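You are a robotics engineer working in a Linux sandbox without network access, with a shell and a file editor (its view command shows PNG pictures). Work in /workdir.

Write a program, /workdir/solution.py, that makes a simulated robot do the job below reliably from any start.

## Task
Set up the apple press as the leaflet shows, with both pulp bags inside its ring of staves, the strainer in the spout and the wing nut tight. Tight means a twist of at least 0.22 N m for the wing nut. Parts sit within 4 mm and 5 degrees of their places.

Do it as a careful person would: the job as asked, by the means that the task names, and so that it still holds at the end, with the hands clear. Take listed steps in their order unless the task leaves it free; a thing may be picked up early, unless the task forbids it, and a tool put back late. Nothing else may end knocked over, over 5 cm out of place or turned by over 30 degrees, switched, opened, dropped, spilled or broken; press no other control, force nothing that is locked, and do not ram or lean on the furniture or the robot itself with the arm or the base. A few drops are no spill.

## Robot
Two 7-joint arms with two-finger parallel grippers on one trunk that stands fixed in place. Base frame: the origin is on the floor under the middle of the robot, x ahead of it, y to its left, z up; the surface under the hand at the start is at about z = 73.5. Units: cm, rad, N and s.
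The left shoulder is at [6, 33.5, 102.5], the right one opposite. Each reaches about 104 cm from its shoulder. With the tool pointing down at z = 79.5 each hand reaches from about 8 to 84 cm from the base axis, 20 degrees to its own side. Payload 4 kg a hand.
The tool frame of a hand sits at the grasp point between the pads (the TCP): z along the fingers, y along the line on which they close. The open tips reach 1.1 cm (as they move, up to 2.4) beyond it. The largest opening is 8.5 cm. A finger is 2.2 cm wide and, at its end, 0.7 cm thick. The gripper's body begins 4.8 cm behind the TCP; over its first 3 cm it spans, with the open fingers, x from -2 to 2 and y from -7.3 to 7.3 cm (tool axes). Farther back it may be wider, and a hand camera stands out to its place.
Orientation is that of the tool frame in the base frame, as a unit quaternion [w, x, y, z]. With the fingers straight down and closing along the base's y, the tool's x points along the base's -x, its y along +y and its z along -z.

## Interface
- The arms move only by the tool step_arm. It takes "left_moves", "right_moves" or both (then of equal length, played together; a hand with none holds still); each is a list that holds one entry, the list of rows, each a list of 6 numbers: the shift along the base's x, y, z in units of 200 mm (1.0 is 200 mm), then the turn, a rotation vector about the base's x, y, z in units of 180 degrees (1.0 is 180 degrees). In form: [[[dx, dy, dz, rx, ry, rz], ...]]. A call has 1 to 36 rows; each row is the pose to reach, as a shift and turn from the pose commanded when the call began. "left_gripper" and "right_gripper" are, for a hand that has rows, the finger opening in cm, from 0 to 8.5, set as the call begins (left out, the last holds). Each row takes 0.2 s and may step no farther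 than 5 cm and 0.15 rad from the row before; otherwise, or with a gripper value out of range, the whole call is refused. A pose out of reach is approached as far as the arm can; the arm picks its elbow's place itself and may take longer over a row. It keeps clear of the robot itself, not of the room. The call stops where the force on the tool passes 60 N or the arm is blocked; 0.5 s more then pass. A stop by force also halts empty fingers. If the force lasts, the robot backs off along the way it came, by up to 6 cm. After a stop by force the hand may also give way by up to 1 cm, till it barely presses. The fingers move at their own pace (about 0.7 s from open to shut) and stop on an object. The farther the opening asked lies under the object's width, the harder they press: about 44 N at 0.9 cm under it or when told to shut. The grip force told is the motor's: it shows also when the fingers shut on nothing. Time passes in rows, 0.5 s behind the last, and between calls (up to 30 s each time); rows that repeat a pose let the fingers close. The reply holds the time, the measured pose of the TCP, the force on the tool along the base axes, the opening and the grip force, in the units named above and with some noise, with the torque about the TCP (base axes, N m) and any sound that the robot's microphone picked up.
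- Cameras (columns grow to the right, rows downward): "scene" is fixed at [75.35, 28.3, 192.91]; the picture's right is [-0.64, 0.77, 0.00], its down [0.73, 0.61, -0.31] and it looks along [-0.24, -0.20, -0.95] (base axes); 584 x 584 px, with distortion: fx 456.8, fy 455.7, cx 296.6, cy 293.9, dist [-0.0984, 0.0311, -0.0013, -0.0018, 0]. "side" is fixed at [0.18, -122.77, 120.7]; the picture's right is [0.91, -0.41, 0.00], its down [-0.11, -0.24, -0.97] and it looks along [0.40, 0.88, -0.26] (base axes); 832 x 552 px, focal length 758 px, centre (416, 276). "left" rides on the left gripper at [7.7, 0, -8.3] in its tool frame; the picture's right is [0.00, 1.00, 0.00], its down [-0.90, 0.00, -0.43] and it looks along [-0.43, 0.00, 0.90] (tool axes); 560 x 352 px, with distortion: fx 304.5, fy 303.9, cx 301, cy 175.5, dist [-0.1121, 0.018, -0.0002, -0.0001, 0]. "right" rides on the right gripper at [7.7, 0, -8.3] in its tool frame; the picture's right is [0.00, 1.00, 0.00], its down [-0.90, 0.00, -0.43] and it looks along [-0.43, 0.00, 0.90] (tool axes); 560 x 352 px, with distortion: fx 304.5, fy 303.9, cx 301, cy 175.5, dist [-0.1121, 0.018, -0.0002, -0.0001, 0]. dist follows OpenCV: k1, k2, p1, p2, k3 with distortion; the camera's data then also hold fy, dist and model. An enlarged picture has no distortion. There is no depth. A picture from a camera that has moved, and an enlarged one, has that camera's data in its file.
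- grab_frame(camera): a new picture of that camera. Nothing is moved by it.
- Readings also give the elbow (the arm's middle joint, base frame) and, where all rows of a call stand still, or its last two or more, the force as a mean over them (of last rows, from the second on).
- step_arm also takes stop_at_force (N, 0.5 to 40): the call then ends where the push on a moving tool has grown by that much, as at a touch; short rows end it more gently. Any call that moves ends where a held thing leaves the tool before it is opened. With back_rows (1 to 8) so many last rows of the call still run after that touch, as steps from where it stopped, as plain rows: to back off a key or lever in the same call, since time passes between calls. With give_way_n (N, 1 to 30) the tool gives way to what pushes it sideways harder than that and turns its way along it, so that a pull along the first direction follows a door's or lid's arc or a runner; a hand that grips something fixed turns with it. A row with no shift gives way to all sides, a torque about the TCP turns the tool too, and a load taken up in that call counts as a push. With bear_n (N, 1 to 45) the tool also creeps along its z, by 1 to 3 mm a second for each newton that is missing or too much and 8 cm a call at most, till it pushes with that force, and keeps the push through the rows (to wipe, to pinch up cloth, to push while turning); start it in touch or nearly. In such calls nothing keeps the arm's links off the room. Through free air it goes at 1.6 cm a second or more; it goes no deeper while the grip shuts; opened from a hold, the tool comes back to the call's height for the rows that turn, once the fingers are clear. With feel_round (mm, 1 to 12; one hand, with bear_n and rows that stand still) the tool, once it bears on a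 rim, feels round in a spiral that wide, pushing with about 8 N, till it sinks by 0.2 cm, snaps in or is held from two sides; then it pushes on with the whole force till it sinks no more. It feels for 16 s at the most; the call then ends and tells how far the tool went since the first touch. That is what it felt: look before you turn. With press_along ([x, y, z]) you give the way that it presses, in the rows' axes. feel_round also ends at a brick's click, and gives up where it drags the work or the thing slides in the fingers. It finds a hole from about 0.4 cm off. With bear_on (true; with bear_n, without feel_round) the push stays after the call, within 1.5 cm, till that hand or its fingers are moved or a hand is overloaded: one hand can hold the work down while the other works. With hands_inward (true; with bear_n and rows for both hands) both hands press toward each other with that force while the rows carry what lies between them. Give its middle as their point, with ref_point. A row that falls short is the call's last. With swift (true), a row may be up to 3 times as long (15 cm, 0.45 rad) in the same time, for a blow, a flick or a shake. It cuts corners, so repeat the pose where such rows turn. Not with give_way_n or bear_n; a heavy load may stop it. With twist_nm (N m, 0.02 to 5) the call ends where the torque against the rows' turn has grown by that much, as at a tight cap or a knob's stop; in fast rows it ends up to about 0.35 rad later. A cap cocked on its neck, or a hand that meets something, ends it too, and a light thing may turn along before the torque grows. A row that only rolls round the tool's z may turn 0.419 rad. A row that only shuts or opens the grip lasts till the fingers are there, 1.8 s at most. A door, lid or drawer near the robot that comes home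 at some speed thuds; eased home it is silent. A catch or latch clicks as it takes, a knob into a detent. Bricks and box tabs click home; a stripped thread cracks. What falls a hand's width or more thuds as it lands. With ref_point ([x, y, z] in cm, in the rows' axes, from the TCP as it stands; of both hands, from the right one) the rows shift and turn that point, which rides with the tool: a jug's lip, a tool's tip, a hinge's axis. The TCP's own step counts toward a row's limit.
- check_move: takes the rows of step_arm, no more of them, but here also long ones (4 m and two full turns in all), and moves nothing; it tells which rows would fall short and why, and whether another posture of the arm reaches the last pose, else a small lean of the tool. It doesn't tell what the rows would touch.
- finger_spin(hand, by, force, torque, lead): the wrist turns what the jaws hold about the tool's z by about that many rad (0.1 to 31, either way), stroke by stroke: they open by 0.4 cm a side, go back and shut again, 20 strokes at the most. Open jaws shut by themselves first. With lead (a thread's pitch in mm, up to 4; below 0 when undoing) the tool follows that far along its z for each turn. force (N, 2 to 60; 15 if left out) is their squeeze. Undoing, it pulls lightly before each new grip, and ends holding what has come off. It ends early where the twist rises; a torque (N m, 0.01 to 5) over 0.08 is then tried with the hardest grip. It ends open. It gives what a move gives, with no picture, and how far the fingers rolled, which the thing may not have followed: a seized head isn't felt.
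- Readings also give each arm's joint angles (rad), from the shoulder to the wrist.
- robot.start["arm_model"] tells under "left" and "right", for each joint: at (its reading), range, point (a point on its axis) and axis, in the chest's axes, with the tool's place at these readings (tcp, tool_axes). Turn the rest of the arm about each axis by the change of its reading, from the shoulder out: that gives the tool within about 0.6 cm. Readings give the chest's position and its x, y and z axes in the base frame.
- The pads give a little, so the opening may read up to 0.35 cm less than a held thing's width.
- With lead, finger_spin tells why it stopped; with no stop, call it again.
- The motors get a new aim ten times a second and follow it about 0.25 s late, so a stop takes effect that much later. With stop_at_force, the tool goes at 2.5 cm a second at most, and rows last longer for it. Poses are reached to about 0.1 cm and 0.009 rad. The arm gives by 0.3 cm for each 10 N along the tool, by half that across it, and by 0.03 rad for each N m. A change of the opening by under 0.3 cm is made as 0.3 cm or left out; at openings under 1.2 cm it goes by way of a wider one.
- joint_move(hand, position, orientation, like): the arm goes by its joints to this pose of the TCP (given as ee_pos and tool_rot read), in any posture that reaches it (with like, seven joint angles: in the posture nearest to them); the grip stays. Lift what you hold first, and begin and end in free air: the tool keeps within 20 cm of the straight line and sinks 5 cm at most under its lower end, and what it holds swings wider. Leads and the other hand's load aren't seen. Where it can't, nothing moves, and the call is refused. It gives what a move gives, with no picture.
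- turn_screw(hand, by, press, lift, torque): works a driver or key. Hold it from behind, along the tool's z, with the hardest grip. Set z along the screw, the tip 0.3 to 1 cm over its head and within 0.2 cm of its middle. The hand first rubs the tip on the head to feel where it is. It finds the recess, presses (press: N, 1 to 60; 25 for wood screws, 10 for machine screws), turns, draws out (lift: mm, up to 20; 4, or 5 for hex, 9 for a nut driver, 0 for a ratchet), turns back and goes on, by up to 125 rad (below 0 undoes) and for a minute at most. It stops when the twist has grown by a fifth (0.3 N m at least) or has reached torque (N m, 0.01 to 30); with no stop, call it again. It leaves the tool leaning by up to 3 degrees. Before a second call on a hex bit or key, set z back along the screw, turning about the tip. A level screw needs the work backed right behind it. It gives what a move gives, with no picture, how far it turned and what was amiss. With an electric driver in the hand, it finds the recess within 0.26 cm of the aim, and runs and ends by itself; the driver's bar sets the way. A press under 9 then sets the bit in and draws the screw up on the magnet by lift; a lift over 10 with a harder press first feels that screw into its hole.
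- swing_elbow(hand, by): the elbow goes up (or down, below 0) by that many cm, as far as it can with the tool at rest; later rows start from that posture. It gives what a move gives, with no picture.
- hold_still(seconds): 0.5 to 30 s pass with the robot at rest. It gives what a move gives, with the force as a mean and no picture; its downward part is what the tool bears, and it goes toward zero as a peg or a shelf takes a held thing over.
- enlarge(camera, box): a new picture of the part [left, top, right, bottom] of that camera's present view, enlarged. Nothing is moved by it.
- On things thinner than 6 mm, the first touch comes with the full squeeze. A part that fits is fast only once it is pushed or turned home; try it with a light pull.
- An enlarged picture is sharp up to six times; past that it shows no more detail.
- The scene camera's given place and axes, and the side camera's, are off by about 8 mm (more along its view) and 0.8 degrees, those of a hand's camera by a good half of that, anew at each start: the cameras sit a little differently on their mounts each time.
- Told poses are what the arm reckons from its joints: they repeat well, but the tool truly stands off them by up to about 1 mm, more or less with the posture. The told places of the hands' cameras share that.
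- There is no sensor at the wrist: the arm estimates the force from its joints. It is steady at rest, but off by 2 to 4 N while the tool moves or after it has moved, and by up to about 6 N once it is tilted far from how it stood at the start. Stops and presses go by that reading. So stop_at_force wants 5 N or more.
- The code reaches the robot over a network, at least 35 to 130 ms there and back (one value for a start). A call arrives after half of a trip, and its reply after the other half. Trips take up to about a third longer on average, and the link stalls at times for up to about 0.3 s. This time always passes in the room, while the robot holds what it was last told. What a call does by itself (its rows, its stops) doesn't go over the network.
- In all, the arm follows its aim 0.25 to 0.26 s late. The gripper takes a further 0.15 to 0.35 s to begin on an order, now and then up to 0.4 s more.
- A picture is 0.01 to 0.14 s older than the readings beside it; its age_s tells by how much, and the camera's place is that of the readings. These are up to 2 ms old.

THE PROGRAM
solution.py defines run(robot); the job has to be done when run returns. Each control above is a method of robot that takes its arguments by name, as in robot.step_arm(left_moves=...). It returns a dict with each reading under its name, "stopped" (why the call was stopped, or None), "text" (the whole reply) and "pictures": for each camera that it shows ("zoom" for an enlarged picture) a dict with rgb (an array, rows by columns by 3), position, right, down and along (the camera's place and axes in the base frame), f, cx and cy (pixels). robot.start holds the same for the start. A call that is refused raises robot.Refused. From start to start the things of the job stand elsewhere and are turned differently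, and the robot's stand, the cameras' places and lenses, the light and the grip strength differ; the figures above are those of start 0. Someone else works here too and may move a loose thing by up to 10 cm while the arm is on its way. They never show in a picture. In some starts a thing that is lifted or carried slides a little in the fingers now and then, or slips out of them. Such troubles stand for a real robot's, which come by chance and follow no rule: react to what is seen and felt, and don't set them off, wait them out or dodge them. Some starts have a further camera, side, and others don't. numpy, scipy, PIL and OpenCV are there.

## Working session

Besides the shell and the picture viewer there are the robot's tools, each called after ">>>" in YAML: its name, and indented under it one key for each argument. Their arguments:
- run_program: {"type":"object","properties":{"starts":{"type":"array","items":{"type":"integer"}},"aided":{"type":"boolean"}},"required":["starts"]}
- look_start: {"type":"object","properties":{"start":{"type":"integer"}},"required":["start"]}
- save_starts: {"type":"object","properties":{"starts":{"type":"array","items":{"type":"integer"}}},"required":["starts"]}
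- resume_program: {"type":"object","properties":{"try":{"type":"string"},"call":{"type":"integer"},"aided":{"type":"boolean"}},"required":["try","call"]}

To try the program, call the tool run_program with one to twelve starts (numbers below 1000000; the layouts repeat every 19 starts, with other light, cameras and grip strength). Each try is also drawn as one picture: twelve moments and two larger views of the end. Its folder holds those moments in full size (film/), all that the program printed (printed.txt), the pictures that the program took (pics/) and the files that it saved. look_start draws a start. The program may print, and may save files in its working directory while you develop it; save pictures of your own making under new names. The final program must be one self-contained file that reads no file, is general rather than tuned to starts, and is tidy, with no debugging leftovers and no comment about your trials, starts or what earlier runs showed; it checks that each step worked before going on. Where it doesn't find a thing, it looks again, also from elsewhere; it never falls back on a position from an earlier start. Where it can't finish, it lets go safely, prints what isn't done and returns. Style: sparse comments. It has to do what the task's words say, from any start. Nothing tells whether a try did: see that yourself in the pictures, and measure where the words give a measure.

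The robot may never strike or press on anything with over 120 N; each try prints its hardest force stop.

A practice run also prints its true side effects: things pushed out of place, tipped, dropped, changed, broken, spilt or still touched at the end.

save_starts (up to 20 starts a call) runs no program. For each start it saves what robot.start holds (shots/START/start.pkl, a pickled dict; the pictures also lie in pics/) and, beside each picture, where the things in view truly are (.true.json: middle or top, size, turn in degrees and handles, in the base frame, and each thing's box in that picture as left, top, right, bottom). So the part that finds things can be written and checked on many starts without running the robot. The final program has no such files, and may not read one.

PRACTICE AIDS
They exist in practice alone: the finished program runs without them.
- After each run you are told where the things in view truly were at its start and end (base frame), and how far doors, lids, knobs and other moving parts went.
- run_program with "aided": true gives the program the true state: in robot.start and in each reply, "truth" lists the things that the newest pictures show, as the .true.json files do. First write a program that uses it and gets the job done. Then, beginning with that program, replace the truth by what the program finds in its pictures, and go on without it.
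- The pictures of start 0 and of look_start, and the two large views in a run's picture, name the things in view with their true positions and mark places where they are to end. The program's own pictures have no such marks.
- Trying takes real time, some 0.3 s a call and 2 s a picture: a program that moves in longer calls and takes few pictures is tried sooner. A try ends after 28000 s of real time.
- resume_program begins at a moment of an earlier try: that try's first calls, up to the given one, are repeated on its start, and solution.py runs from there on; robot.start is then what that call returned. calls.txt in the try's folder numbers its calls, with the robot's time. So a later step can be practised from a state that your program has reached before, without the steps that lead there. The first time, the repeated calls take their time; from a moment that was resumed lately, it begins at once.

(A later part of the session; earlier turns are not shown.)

```bash
cd /workdir; cat src/20_parts.py src/40_motion.py
```

```text
# ---------------------------------------------------------------- shapes of the parts

def disc(r, n=48):
    a = np.arange(n) * 2 * PI / n
    return r * np.c_[np.cos(a), np.sin(a)]


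def oblong(hx, hy, x=0.0, y=0.0):
    return np.array([[-hx, -hy], [hx, -hy], [hx, hy], [-hx, hy]]) + [x, y]


def stack(*layers):
    """Corners of a convex solid from (outline, height) layers."""
    return np.vstack([np.c_[xy, np.full(len(xy), z)] for xy, z in layers])


def prism(xy, z0, z1):
    return stack((xy, z0), (xy, z1))


def drum(r, z0, z1, bevel):
    return stack((disc(r - bevel), z0), (disc(r), z0 + bevel), (disc(r), z1 - bevel), (disc(r - bevel), z1))


def bar(hx, hy, height, bevel):
    end, side = oblong(hx - bevel, hy - bevel), oblong(hx, hy)
    return stack((end, 0), (side, bevel), (side, height - bevel), (end, height))


def along(points, spacing, closed=True, measure=None):
    """Evenly spaced points on a polyline, with its direction there."""
    points = np.asarray(points, float)
    measure = points if measure is None else measure
    if closed:
        points, measure = np.vstack([points, points[:1]]), np.vstack([measure, measure[:1]])
    s = np.r_[0, np.cumsum(np.linalg.norm(np.diff(measure, axis=0), axis=1))]
    n = int(np.clip(s[-1] / spacing, 2, 400))
    at = (np.arange(n) + 0.5) * s[-1] / n
    i = np.searchsorted(s, at) - 1
    d = points[i + 1] - points[i]
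    return points[i] + d * ((at - s[i]) / (s[i + 1] - s[i]))[:, None], d / np.linalg.norm(d, axis=1)[:, None]


def crease(xy, z, spacing, shade=0, closed=True):
    """An edge seen from above: point, direction and shade (1: brighter on its left, -1: darker)."""
    P, D = along(np.c_[xy, np.full(len(xy), z)], spacing, closed)
    return np.c_[P, D, np.full(len(P), shade)]


def border(xy, z0, z1, spacing, closed=True):
    """An upright wall round the left of a polyline: point, outward normal, foot and top."""
    P, D = along(xy, spacing, closed)
    return np.c_[P, D[:, 1], -D[:, 0], np.tile([z0, z1], (len(P), 1))]


def turn_creases(E, a):
    return np.c_[E[:, :3] @ rot_z(a).T, E[:, 3:6] @ rot_z(a).T, E[:, 6]]


def box(hx, hy, z0, z1, x=0.0, y=0.0):
    return [0, x, y, hx, hy, z0, z1]


def ring(r0, r1, z0, z1, x=0.0, y=0.0):
    return [1, x, y, r0 or -r1, r1, z0, z1]


def skin(block):
    kind, x, y, a, b, z0, z1 = block
    xy = disc(b, 4 * int(np.clip(1.5 * b, 2, 12))) if kind else np.vstack([oblong(a, b), along(oblong(a, b), 1.5)[0]])
    return stack(*[(xy + [x, y], z) for z in np.linspace(z0, z1, int((z1 - z0) / 2) + 2)])


def spins(period):
    return [flat(yaw=a) for a in np.arange(0, 2 * PI - 0.01, period or rad(15))]


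class Posture:
    """How a thing rests on the table: the borders and some inner points that show from above."""

    def __init__(self, borders, core=(), yaws=(0, 360), local=np.eye(4)):
        self.borders, self.core, self.local = np.vstack(borders), np.array(core, float), local
        self.yaws = rad(np.arange(*yaws, 10))


class Shape:
    """bulk is the room taken; solids (by their outlines) and creases on top and under it give the edges to fit."""

    def __init__(self, name, bulk, solids=(), creases=(), posture=None, colour="warm", period=2 * PI, reversible=False, under=()):
        self.name, self.solids, self.posture, self.colour = name, list(solids), posture, colour
        self.period, self.reversible = period, reversible
        self.bulk = np.array(bulk, float)
        self.creases, self.under = [np.vstack([np.zeros((0, 7)), *edges]) for edges in (creases, under)]
        self.cloud = np.vstack([skin(b) for b in self.bulk])
        self.low, self.high = self.cloud.min(0), self.cloud.max(0)
        self.middle = (self.low + self.high) / 2
        self.radius = np.linalg.norm(self.cloud - self.middle, axis=1).max()
        self.flip = pose(self.high[2] * UP, np.diag([1.0, -1.0, -1.0]))

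    def distance(self, P):
        """Signed distance of points in the shape's frame from its bulk."""
        kind, x, y, a, b, z0, z1 = self.bulk.T
        x, y, z = P[..., :1] - x, P[..., 1:2] - y, P[..., 2:]
        r = np.hypot(x, y)
        d = np.array([np.where(kind, a - r, abs(x) - a), np.where(kind, r - b, abs(y) - b), np.maximum(z0 - z, z - z1)])
        return (np.sqrt((np.maximum(d, 0) ** 2).sum(0)) + np.minimum(d.max(0), 0)).min(-1)

    def likes(self, T):
        """The poses in which the shape looks the same as at T."""
        return [P @ S for P in (T, T @ self.flip)[:1 + self.reversible] for S in spins(self.period)]

    def head_up(self, T):
        return T @ self.flip if self.reversible and T[2, 2] < 0 else T

    def foot(self, T):
        """The height of the lowest point over the table."""
        return apply(T, self.cloud)[:, 2].min() - TABLE


class Thing:
    """A shape at a pose; it moves along with its holder, in which it may fill a place."""

    def __init__(self, shape, local, holder=None, place=None):
        self.shape, self.local, self.holder, self.place = shape, local, holder, place

    @property
    def T(self):
        return self.holder.T @ self.local if self.holder else self.local

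    @property
    def middle(self):
        return apply(self.T, self.shape.middle)

    def put(self, T, holder=None, place=None):
        self.local, self.holder, self.place = inv(holder.T) @ T if holder else T, holder, place

    def move(self, T):
        self.put(T, self.holder, self.place)

    def surround(self, margin):
        return np.vstack([apply(self.T, self.shape.cloud) + [x, y, 0] for x, y in disc(margin, 4)])


def clearance(shape, T, things, enough):
    """The least distance between a shape and these things, if that is less than enough."""
    least = enough
    for thing in things:
        other, M = thing.shape, inv(T) @ thing.T
        if least < -1 or shape.distance(apply(M, other.middle)) > other.radius + least:
            continue
        for A, B, N in ((shape, other, M), (other, shape, inv(M))):
            P = apply(N, B.cloud)
            P = P[(abs(P - A.middle) < A.high - A.middle + least).all(1)]
            if len(P):
                least = min(least, A.distance(P).min())
    return least


@functools.lru_cache(None)
def hand_shape(gap):
    """Fingers, knuckles, body, wrist and camera in the tool frame."""
    tip, g = reach(gap), gap / 2
    parts = [(1.1, g, g + 0.7, tip - 0.65, tip), (1.1, g, g + 1.33, tip - 4, tip - 0.65),
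             (1.3, g, g + 3.1, tip - 5, tip - 4), (1.4, min(g, 1.2), g + 3.7, tip - 5.8, tip - 5),
             (1.4, min(g, 1.2), g + 4.3, -4.8, tip - 5.8)]
    fingers = [box(hx, (y1 - y0) / 2, z0, z1, 0, side * (y0 + y1) / 2) for hx, y0, y1, z0, z1 in parts for side in (1, -1)]
    return Shape("hand", fingers + [box(2.0, 5.8 + gap / 5.7, -7.8, -4.8), ring(0, 4.4, -25, -7.8), ring(0, 10, -37, -25),
                                    box(0.9, 1.8, -12, -7.8, -4.6), box(3.5, 1.8, -13.5, -7.4, 6.8), box(2.2, 4.8, -16.3, -13.5, 5.6)])


FLOOR, SOCKET_TOP, SPINDLE_TOP, RING_R, SLOT_X, BAG_X = 5.0, 7.2, 19.7, 6.0, 12.0, 2.8
SOCKET_ANGLES = rad(15 + 30 * np.arange(12))


def pan_creases():
    socket = np.vstack([crease(oblong(0.886, 1.385, RING_R), SOCKET_TOP, 0.55, 1),
                        crease(oblong(0.722, 1.221, RING_R), SOCKET_TOP, 0.55, -1)])
    out = [turn_creases(socket, a) for a in SOCKET_ANGLES]
    return out + [crease(disc(10.6, 180)[6:-5], 6.88, 0.6, 0, False), crease(disc(10.09, 180)[6:-5], 6.88, 0.6, -1, False)]


def spout_creases():
    out = []
    for s in (1, -1):
        out.append(crease([(10.7, 1.73 * s), (13.4, 1.73 * s)], 6.84, 0.25, 0, False))
        out += [crease([(x, 0.93 * s), (x, 1.33 * s)], 6.88, 0.1, -shade * s, False)
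                for x, shade in ((11.5, 1), (11.7, -1), (12.3, 1), (12.5, -1))]
    return out


def bag_outline(r, x):
    a = np.linspace(-1, 1, 25) * np.arccos(x / r)
    return r * np.c_[np.cos(a), np.sin(a)] - [BAG_X, 0]


def leaflet_border():
    rise = np.arange(1.0, 12, 1.5)
    sides = [np.c_[0.6 * rise, 21 * s + 0 * rise, 0 * rise, s + 0 * rise, rise, rise] for s in (1, -1)]
    return sides + [border([(0, 21), (0, -21)], 0.2, 0.2, 1.5, False)]


WING = np.array([(1.3, 0.47), (3.7, 1.13), (3.95, 1.39), (3.95, 2.77), (3.76, 3.12), (3.36, 3.3), (2.42, 3.3), (1.3, 2.07)])
LUG = np.array([(7.3, -0.68), (8.64, -0.68), (8.64, 0.68), (7.3, 0.68)])
BAG_LAYERS = [(4.35, 1.07, 0), (4.78, 0.77, 0.88), (4.88, 0.8, 2.2)]
RACK_HOLES = list(itertools.product((-5.4, 0, 5.4), (-2.6, 2.6)))
LYING = rot_v((-PI / 2, 0, 0))
ROUND, HALF_TURN, FACING = (0, 1), (0, 180), (-40, 41)

PAN = Shape("pan", [ring(0, 10.4, 4.3, FLOOR), ring(10.1, 10.6, FLOOR, 6.9), ring(5.1, 7.0, FLOOR, SOCKET_TOP),
                    box(1.7, 1.73, 4.5, 6.85, SLOT_X), ring(0, 0.6, FLOOR, SPINDLE_TOP), box(5.0, 0.6, FLOOR, 5.7)]
            + [ring(0, 1.3, 0, 4.3, x, y) for x, y in disc(-10, 3)], [], pan_creases() + spout_creases(),
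            Posture([border(disc(10.5)[2:-1], 4.8, 6.9, 2.2, False),
                     border([(11.2, -1.73), (13.6, -1.73), (13.6, 1.73), (11.2, 1.73)], 4.8, 6.9, 0.8, False)], disc(9.8, 5), ROUND),
            "red")
SPOUT = Shape("spout", PAN.bulk[3:4], [], spout_creases(), colour="red")
SPINDLE = Shape("spindle", [ring(0, 0.6, 17, SPINDLE_TOP)], [drum(0.6, 17, SPINDLE_TOP, 0.09)],
                [crease(disc(0.51), SPINDLE_TOP, 0.08)], colour="steel", period=0)
RACK = Shape("rack", [box(7.8, 5.0, 0, 2.4)], [prism(oblong(7.8, 5.0), 0, 2.4)],
             [crease(oblong(1.18, 0.68, x, y), 2.4, 0.35, -1) for x, y in RACK_HOLES],
             Posture([border(oblong(7.8, 5.0), 0, 2.4, 1.2)], disc(3, 5), HALF_TURN), period=PI)
TRAY = Shape("tray", [box(5.0, 2.25, 0, 1.55)], [prism(oblong(5.0, 2.25), 0, 1.55)], [crease(oblong(1.37, 0.2, 2.5), 1.55, 0.15, -1)],
             Posture([border(oblong(5.0, 2.2), 0, 1.55, 0.8)], [(0, 1.2), (0, -1.2)], HALF_TURN), period=PI)
JUG = Shape("jug", [ring(0, 7.5, 0, 28)], [], [], Posture([border(disc(5.6), 0, 12, 1.2)], disc(3, 5), ROUND), period=0)
LEAFLET = Shape("leaflet", [box(9 - 1.2 * k, 21.5, 0, 4 * k + 3, 8.5 + 1.2 * k) for k in range(7)], [], [],
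                Posture(leaflet_border(), [(1, y) for y in (-20, -7, 7, 20)], FACING), "paper")
STRAINER = Shape("strainer", [box(1.3, 0.15, 0, 3.8)], [bar(1.3, 0.155, 3.8, 0.045)], [crease(oblong(1.255, 0.11), 3.8, 0.08)],
                 colour="steel", period=PI)
BAG = Shape("pulp bag", [box(0.9, 4.5, 0.7, 5.3, -1.1), box(0.75, 4.0, 0, 6, -1.0), box(1.6, 3.2, 0.7, 5.3, -0.4),
                         box(1.5, 2.2, 0, 6, -0.2), box(2.0, 1.8, 0.7, 5.3)],
            [stack(*[(bag_outline(r, x), h) for r, x, z in BAG_LAYERS for h in (z, 6 - z)])], [],
            Posture([border(bag_outline(4.75, 0.85), 0.5, 5.4, 0.7)], [(0, 0), (-0.8, 2), (-0.8, -2)]), reversible=True)
STAVE = Shape("stave", [box(1.1, 0.6, 0, 11)], [bar(1.1, 0.6, 11, 0.2)], [crease(oblong(0.9, 0.4), 11, 0.12)],
              period=PI, reversible=True)
LUGS = Shape("lugs", [box(0.8, 0.7, 0, 2.0, s * 7.85) for s in (1, -1)], [], [crease(s * LUG, 1.85, 0.1, 0, False) for s in (1, -1)])
HOOP = Shape("hoop", [ring(5.9, 7.15, 0, 1.9), *LUGS.bulk], [prism(s * LUG, 0.1, 1.93) for s in (1, -1)],
             [crease(disc(7.08, 120), 1.86, 0.4), crease(disc(5.89, 120), 1.86, 0.4)],
             Posture([border(disc(7.15), 0, 1.9, 2.0), border(disc(5.9)[::-1], 1.9, 0.3, 2.0)], (), ROUND), "dark", PI,
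             under=[crease(disc(7.08, 120), 0.04, 0.4), crease(disc(5.89, 120), 1.7, 0.4)])
PLATE = Shape("plate", [ring(0, 4.9, 0, 1.4), ring(0, 1.6, 0, 3.4)], [drum(4.9, 0, 1.4, 0.2), drum(1.6, 1.3, 3.4, 0.05)],
              [crease(disc(0.655), 3.4, 0.12, -1)], Posture([border(disc(4.9), 0, 1.3, 1.0)], disc(3, 5), ROUND), period=0)
BLOCK = Shape("block", [ring(0, 2.4, 0, 3.6)], [drum(2.4, 0, 3.6, 0.2)], [],
              Posture([border(disc(2.4), 0.1, 3.5, 0.6)], disc(1.6, 5), ROUND), period=0, reversible=True)
WASHER = Shape("washer", [ring(0, 1.6, 0, 0.4)], [drum(1.61, 0, 0.4, 0.05)],
               [crease(disc(0.735), 0.4, 0.08), crease(disc(1.56), 0.4, 0.15)], period=0, reversible=True)
NUT = Shape("wing nut", [ring(0, 1.39, 0, 2.13), box(3.98, 0.35, 0.8, 2.13), *[box(1.15, 0.35, 2, 3.3, x) for x in (-2.83, 2.83)]],
            [drum(1.39, 0, 2.13, 0.11)] + [np.array([(s * x, y, z) for x, z in WING for y in (-0.35, 0.35)]) for s in (1, -1)],
            [crease(disc(0.8), 2.13, 0.15)],
            Posture([border(np.vstack([[(1.3, 0)], WING, WING[::-1] * [-1, 1], [(-1.3, 0)]]) - [0, 1.5], 1.2, 1.7, 0.55)],
                    [(0, -0.5), (2.8, 0.6), (-2.8, 0.6)], local=pose((0, -1.5, 1.4), LYING)), "red", PI)

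# A place's depth is the way from first touch to home; a part may be let go at the heights in slack.
Place = collections.namedtuple("Place", "shape local depth push landmark slack", defaults=(13, None, (0,)))
ANYWHERE, ALOFT = Place(None, None, 1.4, 7), Place(None, None, 0)
PLACES = {
    PAN: [Place(STRAINER, flat(SLOT_X, 0, FLOOR, PI / 2), 1.9, 10, PAN, (0, 0.8)),
          *[Place(BAG, flat(0, s * (BAG_X + 0.05), FLOOR, s * PI / 2), 2.2, 13, PAN) for s in (1, -1)],
          *[Place(STAVE, flat(yaw=a) @ flat(RING_R, 0, FLOOR, PI / 2), 2.2, 13, PAN) for a in SOCKET_ANGLES],
          Place(HOOP, flat(z=14.4, yaw=PI / 2), 1.6),
          Place(PLATE, flat(z=11.0), 8.7),
          Place(BLOCK, flat(z=14.4), 5.3),
          Place(WASHER, flat(z=18.0), 1.7, 8, SPINDLE, (0.45,)),
          Place(NUT, flat(z=19.38), 0.5, 7, SPINDLE)],
    RACK: [Place(STAVE, flat(x, y, 0.6), 1.8, 10, RACK) for x, y in RACK_HOLES],
    TRAY: [Place(STRAINER, flat(2.5, 0, 0.4), 1.15, 8, TRAY), Place(WASHER, flat(-2.5, 0, 2.4), 0.8, 8, TRAY)],
}


# ---------------------------------------------------------------- free paths and viewpoints

CLUTTER = Shape("whatever may have been moved", [box(90, 120, 0, 3.0, 60)])
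CLUTTER.cloud = CLUTTER.cloud[:0]


class Bench:
    """The two arms among the things on the table."""

    def __init__(self, robot):
        self.left, self.right = self.arms = Arm(robot, "left"), Arm(robot, "right")
        self.things, self.lost, self.parked = [], [], set()

    def others(self, *apart):
        return [t for t in self.things if t not in apart and t not in self.lost]

    def partner(self, arm):
        return self.left if arm is self.right else self.right

    def room(self, arm, gap, T, enough):
        """The clearance of a hand, with what it holds, at a pose."""
        things = self.others(arm.held) + [Thing(CLUTTER, flat(z=TABLE)), self.partner(arm).body]
        least = clearance(hand_shape(round(gap, 1)), T, things, enough)
        return clearance(arm.held.shape, T @ arm.held.local, things, least) if arm.held else least

    def ascent(self, arm, T, gap):
        """Poses up from T as far as the arm gets, leaning toward its shoulder or away where it needs that."""
        poses, axis, lean = [T], unit(np.cross(UP, arm.shoulder - pos(T))), 0
        limit = max(1.2, min(arm.solve(T)[1], 3) + 0.3)
        for height in np.arange(2.5, 127 - T[2, 3], 2.5):
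            for lean in lean + np.array([0, 3, -3, 6, -6, 10, -10, 15, -15]):
                P = turned(raised(T, height), rad(lean) * axis, pos(T) + height * UP)
                if arm.solve(P)[1] < limit and (lean == 0 or self.room(arm, gap, P, 0.2) >= 0.2):
                    poses.append(P)
                    break
            else:
                break
        return poses

    def route(self, arm, goal, gap):
        """The lowest way up, across by the joints and down that keeps clear of everything."""
        ends, best = (self.ascent(arm, arm.aim, arm.gap), self.ascent(arm, goal, gap)), (0, None)
        for level in np.arange(min(arm.T[2, 3], goal[2, 3], 120) + 1.2, 128, 2.5):
            up, down = [[T for T in poses if T[2, 3] < level] or poses[:1] for poses in ends]
            q0, q1 = arm.solve(up[-1])[0] if len(up) > 1 else arm.q, arm.solve(down[-1])[0]
            least = 3.5
            for T in arm.arc(up[-1], q0, down[-1], q1) if q1 is not None else ():
                least = self.room(arm, gap, T, least)
                if least <= best[0]:
                    break
            if least > best[0] and q1 is not None:
                best = least, (up, down[::-1], q1)
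            if best[0] >= 3.5:
                break
        if best[0] <= max(0, 0.9 * min(self.room(arm, gap, T, 1) for T in (arm.T, goal))):
            raise Trouble("no free way for the %s arm" % arm.side)
        return best[1]

    def travel(self, arm, goal, gap=None, alone=True):
        """Takes a hand to a pose, with the other arm out of the way; gap is the opening to arrive with."""
        if alone:
            self.park(self.partner(arm))
        self.parked.discard(arm)
        up, down, q = self.route(arm, goal, gap or arm.gap)
        while len(up) > 1:
            arm.move(*up[1:])
            arm.expect(up[-1])
            up, down, q = self.route(arm, goal, gap or arm.gap)
        arm.jaws(gap or arm.gap)
        arm.swing(down[0], q)
        if len(down) > 1:
            arm.move(*down[1:])
            arm.expect(goal)

    def park(self, arm):
        if arm not in self.parked:
            self.travel(arm, pose((30, 54 * arm.sign, 110), hand_rot(PI)), alone=False)
            self.parked.add(arm)

    def viewpoints(self, arm, point, distance, tilts=(0, 12, 24, 36), sides=(0,)):
        """Poses from which the hand's camera faces a point, as (cost, pose), cheapest first.

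        The camera is tilted toward the shoulder, or so many degrees to a side of it."""
        axis, found = unit(np.cross(UP, arm.shoulder - point)), []
        for tilt, side, yaw in itertools.product(rad(tilts), rad(sides), rad(np.arange(0, 360, 20))):
            R = rot_v(tilt * rot_z(side) @ axis) @ hand_rot(yaw, CAMERA_PITCH) @ MOUNT[:3, :3]
            T = pose(point - distance * R[:, 2], R) @ inv(MOUNT)
            q, cost = arm.solve(T)
            if cost < 1.5:
                found.append((cost + 2 * tilt - abs(side) + 0.1 * abs(q[4:] - arm.q[4:]).sum(), T))
        return (f for f in sorted(found, key=lambda f: f[0]) if self.room(arm, WIDE, f[1], 3.5) >= 3.5)

    def overlook(self, point, distance=34):
        """Brings a camera above a point and returns its arm."""
        options = [(cost + 0.3 * (arm in self.parked), T, arm) for arm in self.arms
                   for cost, T in itertools.islice(self.viewpoints(arm, point, distance), 1)]
        if not options:
            raise Trouble("no camera gets a view of the place")
        _, T, arm = min(options, key=lambda o: o[0])
        self.travel(arm, T, WIDE)
        return arm

    def look_round(self, point, distance, points=None):
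        """Pictures of a place from above and from three sides."""
        arm = self.overlook(point, distance)
        views = [arm.view(points)]
        for sides in ((110, 85, 60), (0,), (-110, -85, -60)):
            for _, T in itertools.islice(self.viewpoints(arm, point, distance, (27, 37), sides), 1):
                self.travel(arm, T)
                views.append(arm.view(points))
        return views
```

```bash
cd /workdir; cat src/45_grasps.py src/50_scene.py
```

```text
# ---------------------------------------------------------------- grasps

HOVER = 5.0
Grasp = collections.namedtuple("Grasp", "tool width before after cost")
# A part rests at T; the hand has it slack higher. It clears the site along pull and then up by rise, the open hand along way.
Site = collections.namedtuple("Site", "T holder place cost slack rise pull way", defaults=(None, ANYWHERE, 0, 0, HOVER, 0 * UP, UP))
Plan = collections.namedtuple("Plan", "cost arm thing grasp start goal onward", defaults=(None,))


def grasps(point, yaw, pad, openings, pitches, cost=0.0, frame=np.eye(4)):
    """Tool poses in a part's frame with the point pad behind the tips; openings: on the part, before and after."""
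    rotations = [hand_rot(yaw, pitch) for pitch in rad(pitches)]
    return [Grasp(frame @ pose(point - R[:, 2] * (reach(openings[0]) - pad), R), *openings, cost) for R in rotations]


def by_faces(point, pad, openings, cost, pitches=np.arange(-180, 180, 22.5)):
    """Grasps that close along a part's z, from all round."""
    return [g for way in (1, -1) for g in grasps((0, 0, 0), 0, pad, openings, way * np.r_[pitches], cost, pose(point, rot_v((way * PI / 2, 0, 0))))]


def slanted(height, yaw, depth, openings, pitches, cost):
    """Grasps for a lying part: the fingers' lower corners reach depth beyond its axis."""
    out = []
    for pitch, way in itertools.product(pitches, (1, -1)):
        point = rot_z(yaw) @ [way * (1.1 * np.cos(rad(pitch)) - depth), 0, height]
        out += grasps(point, yaw, 0, openings, [way * pitch], cost)
    return out


LEANS = np.array([0, -10, 10, -20, 20, -30, 30, -40, 40, 50])
SLANTS = np.array([40, 50, 60, 75, 90])
ALL_ROUND = np.arange(-180, 180, 22.5)
GRASPS = {
    STRAINER: grasps((0, 0, 3.2), PI / 2, 0.6, (2.6, 3.8, 3.3), LEANS) + grasps((0, 0, 3.2), 0, 0.6, (0.3, 1.8, 1.5), LEANS, 1)
    + [g for height, cost in ((2.6, 1), (1.1, 2)) for yaw, openings in ((PI / 2, (2.6, 4.0, 3.3)), (0, (0.3, 1.8, 1.5)))
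       for g in slanted(height, yaw, 0.17, openings, SLANTS, cost)],
    STAVE: grasps((0, 0, 10.2), 0, 0.85, (1.2, 2.6, 1.9), LEANS) + grasps((0, 0, 10.2), PI / 2, 0.85, (2.2, 3.4, 2.9), LEANS, 1.5)
    + [g for height, pitches, cost in ((8.8, SLANTS, 1), (7.0, (50, 70, 90), 2), (5.5, (70, 90), 2.5))
       for yaw, openings in ((PI / 2, (2.2, 3.6, 2.9)), (0, (1.2, 2.6, 1.9))) for g in slanted(height, yaw, 0.5, openings, pitches, cost)],
    BAG: [g for side, way, (off, before, cost) in itertools.product((1, -1), (1, -1), ((1.9, 5.6, 0), (2.3, 5.6, 0.4), (2.2, 4.3, 2)))
          for g in grasps((0, side * off, 5.0), way * PI / 2, 0.85, (3.9, before, 4.25), side * way * np.array([12, 20, 28, 36]), cost)]
    + grasps((0, 0, 4.8), PI / 2, 0.85, (4.05, 5.6, 4.7), LEANS[:7], 1) + grasps((0, 0, 4.8), -PI / 2, 0.85, (4.05, 5.6, 4.7), LEANS[:7], 1)
    + [g for y, cost in ((2.2, 1), (-2.2, 1), (0, 1.5)) for g in by_faces((-0.3, y, 3), 0.9, (6.0, 7.4, 6.8), cost)],
    HOOP: [g for (yaw, cost), x, frame in itertools.product(((PI, 0), (0, 2)), (8.35, 8.6), (np.eye(4), HOOP.flip)) for g in
           grasps((x, 0, 1.0), yaw, 0.6, (1.4, 3.0, 2.4), LEANS, cost + 2 * (x - 8.35), frame)],
    PLATE: grasps((0, 0, 2.7), 0, 0.7, (3.2, 4.6, 3.9), LEANS) + by_faces((0, 3.9, 0.7), 0.9, (1.4, 2.8, 2.4), 2),
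    BLOCK: grasps((0, 0, 2.5), 0, 1.0, (4.8, 6.4, 5.6), np.r_[LEANS, -50, 60, 70]) + by_faces((0, 0, 1.8), 0.6, (3.6, 5.0, 4.4), 1, [0]),
    WASHER: [g for tips, cost in ((-0.35, 0), (0, 1), (0.12, 3)) for g in grasps((0, 0, tips), 0, 0, (3.2, 4.4, 4.0), LEANS[:7], cost)],
    NUT: grasps((0, 0, 2.1), PI / 2, 0.7, (8.0, WIDE, WIDE), (60, 70, 50, 30, 10, 0))
    + grasps((0, 0, 2.1), PI / 2, 0.7, (8.0, WIDE, WIDE), (80, 90, 110, -10, -30, -50, -60, -70, -90, -110), 1.5)
    + grasps((0, 0, 1.7), PI / 2, 0.7, (8.0, WIDE, WIDE), (135, 160, 180, -160, -135), 1.5)
    + grasps((0, 0, 1.3), 0, 0.7, (2.78, 4.2, 3.5), LEANS, 1) + grasps((2.9, 0, 2.1), 0, 0.7, (0.7, 2.2, 1.8), ALL_ROUND, 2)
    + grasps((3.3, 0, 2.6), 0, 0.45, (0.7, 1.6, 1.5), LEANS, 3.5)
    + by_faces((0, 0, 1.07), 0.7, (2.13, 3.4, 2.9), 1, (0, 12, -12)),
}


def ways_off(tool):
    """The ways by which an open hand may come and go: up along the fingers' faces, or backward."""
    closing, ahead = tool[:3, 1], tool[:3, 2]
    return [unit(UP - closing[2] * closing), -ahead] if abs(closing[2]) < 0.7 else [unit(-ahead * [1, 1, 0])]


def hand_room(grasp, gap, site, things):
    """The clearance, up to 0.8, of a hand that opens so wide at a site, and its best way off."""
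    tool = raised(site.T, site.slack) @ grasp.tool

    def least_along(opening, shifts, least):
        for shift in shifts:
            if least > 0:
                T = shifted(tool, shift) @ flat(z=reach(grasp.width) - reach(opening))
                least = clearance(hand_shape(opening), T, things, least)
        return least

    over_table = apply(tool @ flat(z=reach(grasp.width) - reach(gap)), hand_shape(gap).cloud)[:, 2].min() - TABLE
    room = least_along(gap, [0 * UP], min(0.8, over_table + 0.15))
    room = least_along(grasp.width, [site.pull + h * UP for h in (0.5, 2, 4, 7)], room)
    return max(((least_along(gap, np.outer((1.5, 3, HOVER, 8), way), room) - 0.03 * k, way)
                for k, way in enumerate(ways_off(tool))), key=lambda o: o[0])


def shaft(shape, T, things):
    """How far a part has to rise from this pose to be clear of the other things."""
    return next((h + 1 for h in range(26, 5, -1) if clearance(shape, raised(T, h), things, 1.2) < 1.2), 6)


def starts_of(thing, pan):
    """The thing's site, in each of its like poses; from under the pan it is drawn out sideways."""
    pull = 0 * UP
    while thing.middle[2] < TABLE + 4 and any(clearance(thing.shape, shifted(thing.T, pull + h * UP), [pan], 0.5) < 0.3
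                                              for h in range(2, 8)):
        pull += unit((thing.middle - pos(pan.T)) * [1, 1, 0])
    return [Site(T, thing.holder, thing.place or ANYWHERE, pull=pull) for T in thing.shape.likes(thing.T)]


def goals_of(shape, sites, things):
    """Every way to set a part at one of these sites."""
    goals = []
    for site in sites:
        if site.holder:
            site = site._replace(rise=shaft(shape, site.T, things))
        poses = [site.T @ spin for spin in spins(0)] if site.place.landmark is SPINDLE else shape.likes(site.T)
        goals += [site._replace(T=T, slack=slack, cost=site.cost + 3 * k) for k, slack in enumerate(site.place.slack) for T in poses]
    return goals


def best_site(arm, grasp, gap, sites, things, bound):
    """The site at which a hand works most easily with this grasp, and the cost; None if that is over bound."""
    options = []
    for site in sites:
        tool = raised(site.T, site.slack) @ grasp.tool
        lean = PI - tilt_of(tool)
        cost = site.cost + lean * (lean + 0.3)
        if lean < rad(95) and cost < bound:
            options.append((cost, arm.solve(tool)[1], tool, site))
    best = bound, None
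    for cost, strain, tool, site in sorted(options, key=lambda o: o[0] + o[1]):
        if cost + strain >= best[0]:
            break
        cost += max(strain, arm.solve(shifted(tool, site.pull + site.rise * UP))[1])
        if cost < best[0]:
            room, way = hand_room(grasp, gap, site, things)
            if room > 0.08 and cost + 4 * (0.8 - room) ** 2 < best[0]:
                best = cost + 4 * (0.8 - room) ** 2, site._replace(way=way)
    return best


def plan_move(holds, thing, starts, goals, things):
    """The cheapest way to bring a part to one of the goals, or None; holds lists (arm, grasp, cost)."""
    best, alone = Plan(16.0, *[None] * 5), [Thing(thing.shape, np.eye(4))]
    for arm, grasp, cost in holds:
        if cost < best.cost and clearance(hand_shape(grasp.before), grasp.tool, alone, 1) > 0.04:
            taking, start = best_site(arm, grasp, grasp.before, starts, things, best.cost - cost)
            if start:
                setting, goal = best_site(arm, grasp, grasp.after, goals, things, best.cost - cost - taking)
                if goal:
                    best = Plan(cost + taking + setting, arm, thing, grasp, start, goal)
    return best if best.arm else None


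# ---------------------------------------------------------------- finding the parts

TABLE_WINDOW = (52, 12), (32, 66)
BACK_WINDOW = (85, 15), (25, 60)
SURE, CERTAIN = 0.45, 0.75
MOST_SWEEPS = 3


def misfit(T, site):
    """How far a part at T is from its home in a site, where 1 is too far; only the bags and the hoop have play there."""
    shape = site.place.shape
    shift = apply(T, shape.middle) - apply(site.T, shape.middle)
    angle = tilt_of(T) if shape is NUT or not shape.period else min(norm(difference(T, P)[1]) for P in shape.likes(site.T))
    distance, degrees = (0.4, 5) if shape in (BAG, HOOP) else (0.55, 9)
    return max(norm(shift[:2]) / distance, angle / rad(degrees), shift[2] / 0.35, -shift[2] / 1.5)


class Scene(Bench):
    def __init__(self, robot):
        super().__init__(robot)
        self.pan, self.outline, self.dead_ends, self.sweeps = None, None, [], 0

    def add(self, shape, T):
        thing = Thing(shape, T)
        self.things.append(thing)
        if shape in (RACK, TRAY):
            self.things += [Thing(place.shape, place.local, thing, place) for place in PLACES[shape]]
        return thing

    def every(self, shape):
        return [t for t in self.things if t.shape is shape]

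    def inside(self, holder):
        return [t for t in self.things if t.holder is holder]

    def sites(self, shape, *kinds):
        """The empty places for a shape in holders of these kinds."""
        return [Site(holder.T @ place.local, holder, place) for kind in kinds for holder in self.every(kind)
                for place in PLACES[kind] if place.shape is shape and not any(t.place is place for t in self.inside(holder))]

    def survey(self, shift):
        """Pictures of the whole table from above, with the arms that took them."""
        rows, views = [(41, 15), (52, 4), (66, -9)], []
        for arm, y, stops in ((self.right, -26, rows), (self.left, 16, rows), (self.left, 52, rows[::-1])):
            for x, back in stops:
                R = hand_rot(PI + rad(2 * shift), CAMERA_PITCH - rad(back))
                self.travel(arm, pose(np.array([x - abs(shift) / 2, y + shift, 120]) - R @ pos(MOUNT), R), WIDE)
                views.append((arm, arm.view()))
        return views

    def calibrate(self, arm):
        """Finds how the camera sits on the hand from several views of the pan."""
        options, chosen, views = list(self.viewpoints(arm, pos(self.pan.T) + SOCKET_TOP * UP, 38, (15, 25, 35))), [], []
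        if not options:
            return False
        for _ in range(5):
            chosen.append(max(options, key=lambda o: min([norm(difference(o[1], T)[1]) for T in chosen] + [2]) - 0.2 * o[0])[1])
        for T in sorted(chosen, key=lambda T: arm.solve(T)[0][6]):
            self.travel(arm, T)
            views.append(arm.view(apply(self.pan.T, PAN.creases[:, :3])))
        T, arm.cam_error = rough_calibration(views, self.pan.T)
        for view in views:
            view.correct(arm.cam_error)
        T = fit(views, PAN, T, spans=(0.5, 0.4, 0.3, 0.3, 0.2, 0.2, 0.15, 0.1, 0.08, 0.08), arm=arm)
        self.pan.move(blend(self.pan.T, T, 0.5) if any(a.calibrated for a in self.arms) else T)
        arm.calibrated = evidence(views, PAN, T, ()) > CERTAIN and evidence(views, SPOUT, T, ()) > SURE
        return arm.calibrated

    def find_pan(self):
        """Finds the pan and calibrates both cameras on it; returns pictures of the whole table."""
        for shift in (0, 7, -7):
            self.things, self.lost = [], []
            for arm in self.arms:
                arm.cam_error, arm.calibrated = np.eye(4), False
            survey = self.survey(shift)
            for _, T in search([view for _, view in survey], PAN, *TABLE_WINDOW)[:1]:
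                self.pan = self.add(PAN, T)
                if all(self.calibrate(arm) for arm in self.arms):
                    for arm, view in survey:
                        view.correct(arm.cam_error)
                    return [view for _, view in survey]
        raise Hopeless("the pan is not to be found")

    def take_stock(self):
        views, missing = self.find_pan(), []
        for shape in (LEAFLET, JUG, RACK, RACK, PLATE, TRAY, NUT, BAG, BAG, HOOP, BLOCK):
            fixture = shape in (LEAFLET, JUG)
            found = search(views, shape, *(BACK_WINDOW if fixture else TABLE_WINDOW), self.things)
            found = [(score, T) for score, T in found if score > (0.45 if shape is JUG else 0.3)]
            if found:
                self.add(shape, found[0][1] if fixture else best_backed(views, shape, found, self.things))
            elif not fixture:
                missing.append(shape)
        for thing in sorted(self.inside(None), key=lambda t: -t.middle[1]):
            if thing.shape not in (PAN, LEAFLET, JUG) and not self.inspect(thing):
                self.lost.append(thing)
        self.outline = cv2.convexHull(np.array([t.T[:2, 3] for t in self.others()], np.float32))
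        self.lost += [self.add(shape, self.pan.T) for shape in missing]

    def confirm(self, thing, view, spans=SPANS, need=SURE):
        """Fits a thing to a picture; keeps the result if the picture bears it out."""
        others = self.others(thing) + [arm.body for arm in self.arms if arm.held is thing]
        if thing.place and thing.shape is STRAINER:
            T = fit([view], STRAINER, best_shift([view], STRAINER, thing.T, others, 0.6, 0.05), others, SPANS[3:], ON_TABLE[:2])
        else:
            T = fit([view], thing.shape, thing.T, others, spans)
        support = view.support(thing.shape, T, others)
        if support < 0.8 and thing.shape not in PLACES:
            tilted = fit_leaning([view], thing.shape, thing.T if thing.place else T, others)
            support, T = max((support, T), (view.support(thing.shape, tilted, others) - 0.15, tilted), key=lambda f: f[0])
        if support > need:
            thing.move(T)
        return support > need

    def inspect(self, thing):
        """A close look from above; of a rack or tray also which way round it stands."""
        contents = self.inside(thing) if thing is not self.pan else []
        view = self.overlook(thing.middle).view(np.vstack([t.surround(1.5) for t in [thing] + contents]))
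        if thing.shape is HOOP:
            thing.move(hoop_pose([view], thing.T, self.others(thing)))
        if not self.confirm(thing, view, (0.7, 0.5) + SPANS):
            return False
        if contents:
            def backing(T):
                return sum(view.support(t.shape, fit([view], t.shape, T @ t.local)) for t in contents)
            thing.move(max(thing.shape.likes(thing.T), key=backing))
        return True

    def examine(self, thing):
        """Close pictures from several sides tell how a part lies and whether it sits in a place; returns the evidence."""
        shape, others = thing.shape, self.others(thing)
        views = self.look_round(thing.middle, 32, thing.surround(1.5))
        starts = [thing.T, thing.T @ shape.flip] + hunt(views, shape, thing.middle, shape.radius + 2, others, 3)
        sure, T = max((fit_freely(views, shape, T, others) for T in starts), key=lambda f: f[0])
        thing.put(holes_down(views, T, others) if shape is STRAINER else T)
        for site in self.sites(shape, *PLACES):
            if sure > SURE and misfit(thing.T, site) < 1:
                thing.put(thing.T, site.holder, site.place)
        return sure

    def guesses(self, thing, point):
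        """Poses near a point at which the pictures suggest the thing, the likeliest first."""
        views, shape, others = self.look_round(point, 38), thing.shape, self.others(thing, *self.inside(thing))
        poses = [T for score, T in search(views, shape, point, 22, others) if score > 0.3] if shape.posture else []
        if shape in PLACES:
            return poses
        seated = [fit_leaning(views, shape, site.T, others) for site in self.sites(shape, *PLACES) if norm(pos(site.T) - point) < 25]
        found = [(evidence(views, shape, T, others) + 0.08, T) for T in seated]
        for T in poses + hunt(views, shape, point, 22, others):
            found.append(fit_freely(views, shape, hoop_pose(views, T, others) if shape is HOOP else T, others))
        for T in hunt([view.without(others) for view in views], shape, point, 22, others, 2):
            sure, T = fit_freely(views, shape, T, others)
            found.append((sure + 0.2, T))
        found = [(sure, T, apply(T, shape.middle)) for sure, T in sorted(found, key=lambda f: -f[0]) if sure > 0.25]
        return [T for k, (_, T, middle) in enumerate(found) if all(norm(middle - f[2]) > 1.5 for f in found[:k])][:4]

    def locate(self, thing):
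        """Looks for a thing round its last place, then all over the table."""
        holder = thing.holder
        if holder and not self.inspect(holder):
            self.locate(holder)
        thing.put(thing.T)
        last, best = thing.middle[:2], (SURE, None)
        for x, y in [last, *sorted(grid((54, 17), (14, 56), 28), key=lambda xy: norm(xy - last))]:
            with contextlib.suppress(Trouble):
                for T in self.guesses(thing, np.array([x, y, TABLE + 3])):
                    thing.put(T)
                    sure = self.inspect(thing) if thing.shape in PLACES else self.examine(thing)
                    if not thing.place and any(norm(thing.middle - spot) < 2 for spot in self.dead_ends):
                        continue
                    if sure > CERTAIN:
                        return
                    best = max(best, (sure, (thing.T, thing.holder, thing.place)), key=lambda b: b[0])
        self.sweeps += 1
        if not best[1] or self.sweeps > MOST_SWEEPS:
            raise Hopeless("the %s is not to be found within reach" % thing.shape.name)
        thing.put(*best[1])

    def inland(self, point):
        """How far a point lies inside the outline of the things as they first stood, and so on the table."""
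        return cv2.pointPolygonTest(self.outline, floats(point[:2]), True)

    def free_spots(self, thing):
        """Points on the table with room for a part."""
        points = np.array([(*xy, TABLE) for xy in grid(*TABLE_WINDOW, 2.0) if self.inland(xy) > 2])
        room = np.min([t.shape.distance(apply(inv(t.T), points + z * UP)) for t in self.others(thing) for z in (1, 5)], axis=0)
        room -= thing.shape.radius
        merit = np.minimum(room, 12) - 0.15 * abs(np.array([self.strain(p) for p in points]) - 52)
        spots = []
        for i in np.argsort(-merit):
            if room[i] > 1.5 and all(norm(points[i] - spot) > 14 for spot in spots):
                spots.append(points[i])
        return spots[:4]

    def strain(self, point):
        return min(norm((point - arm.shoulder)[:2]) for arm in self.arms)
```

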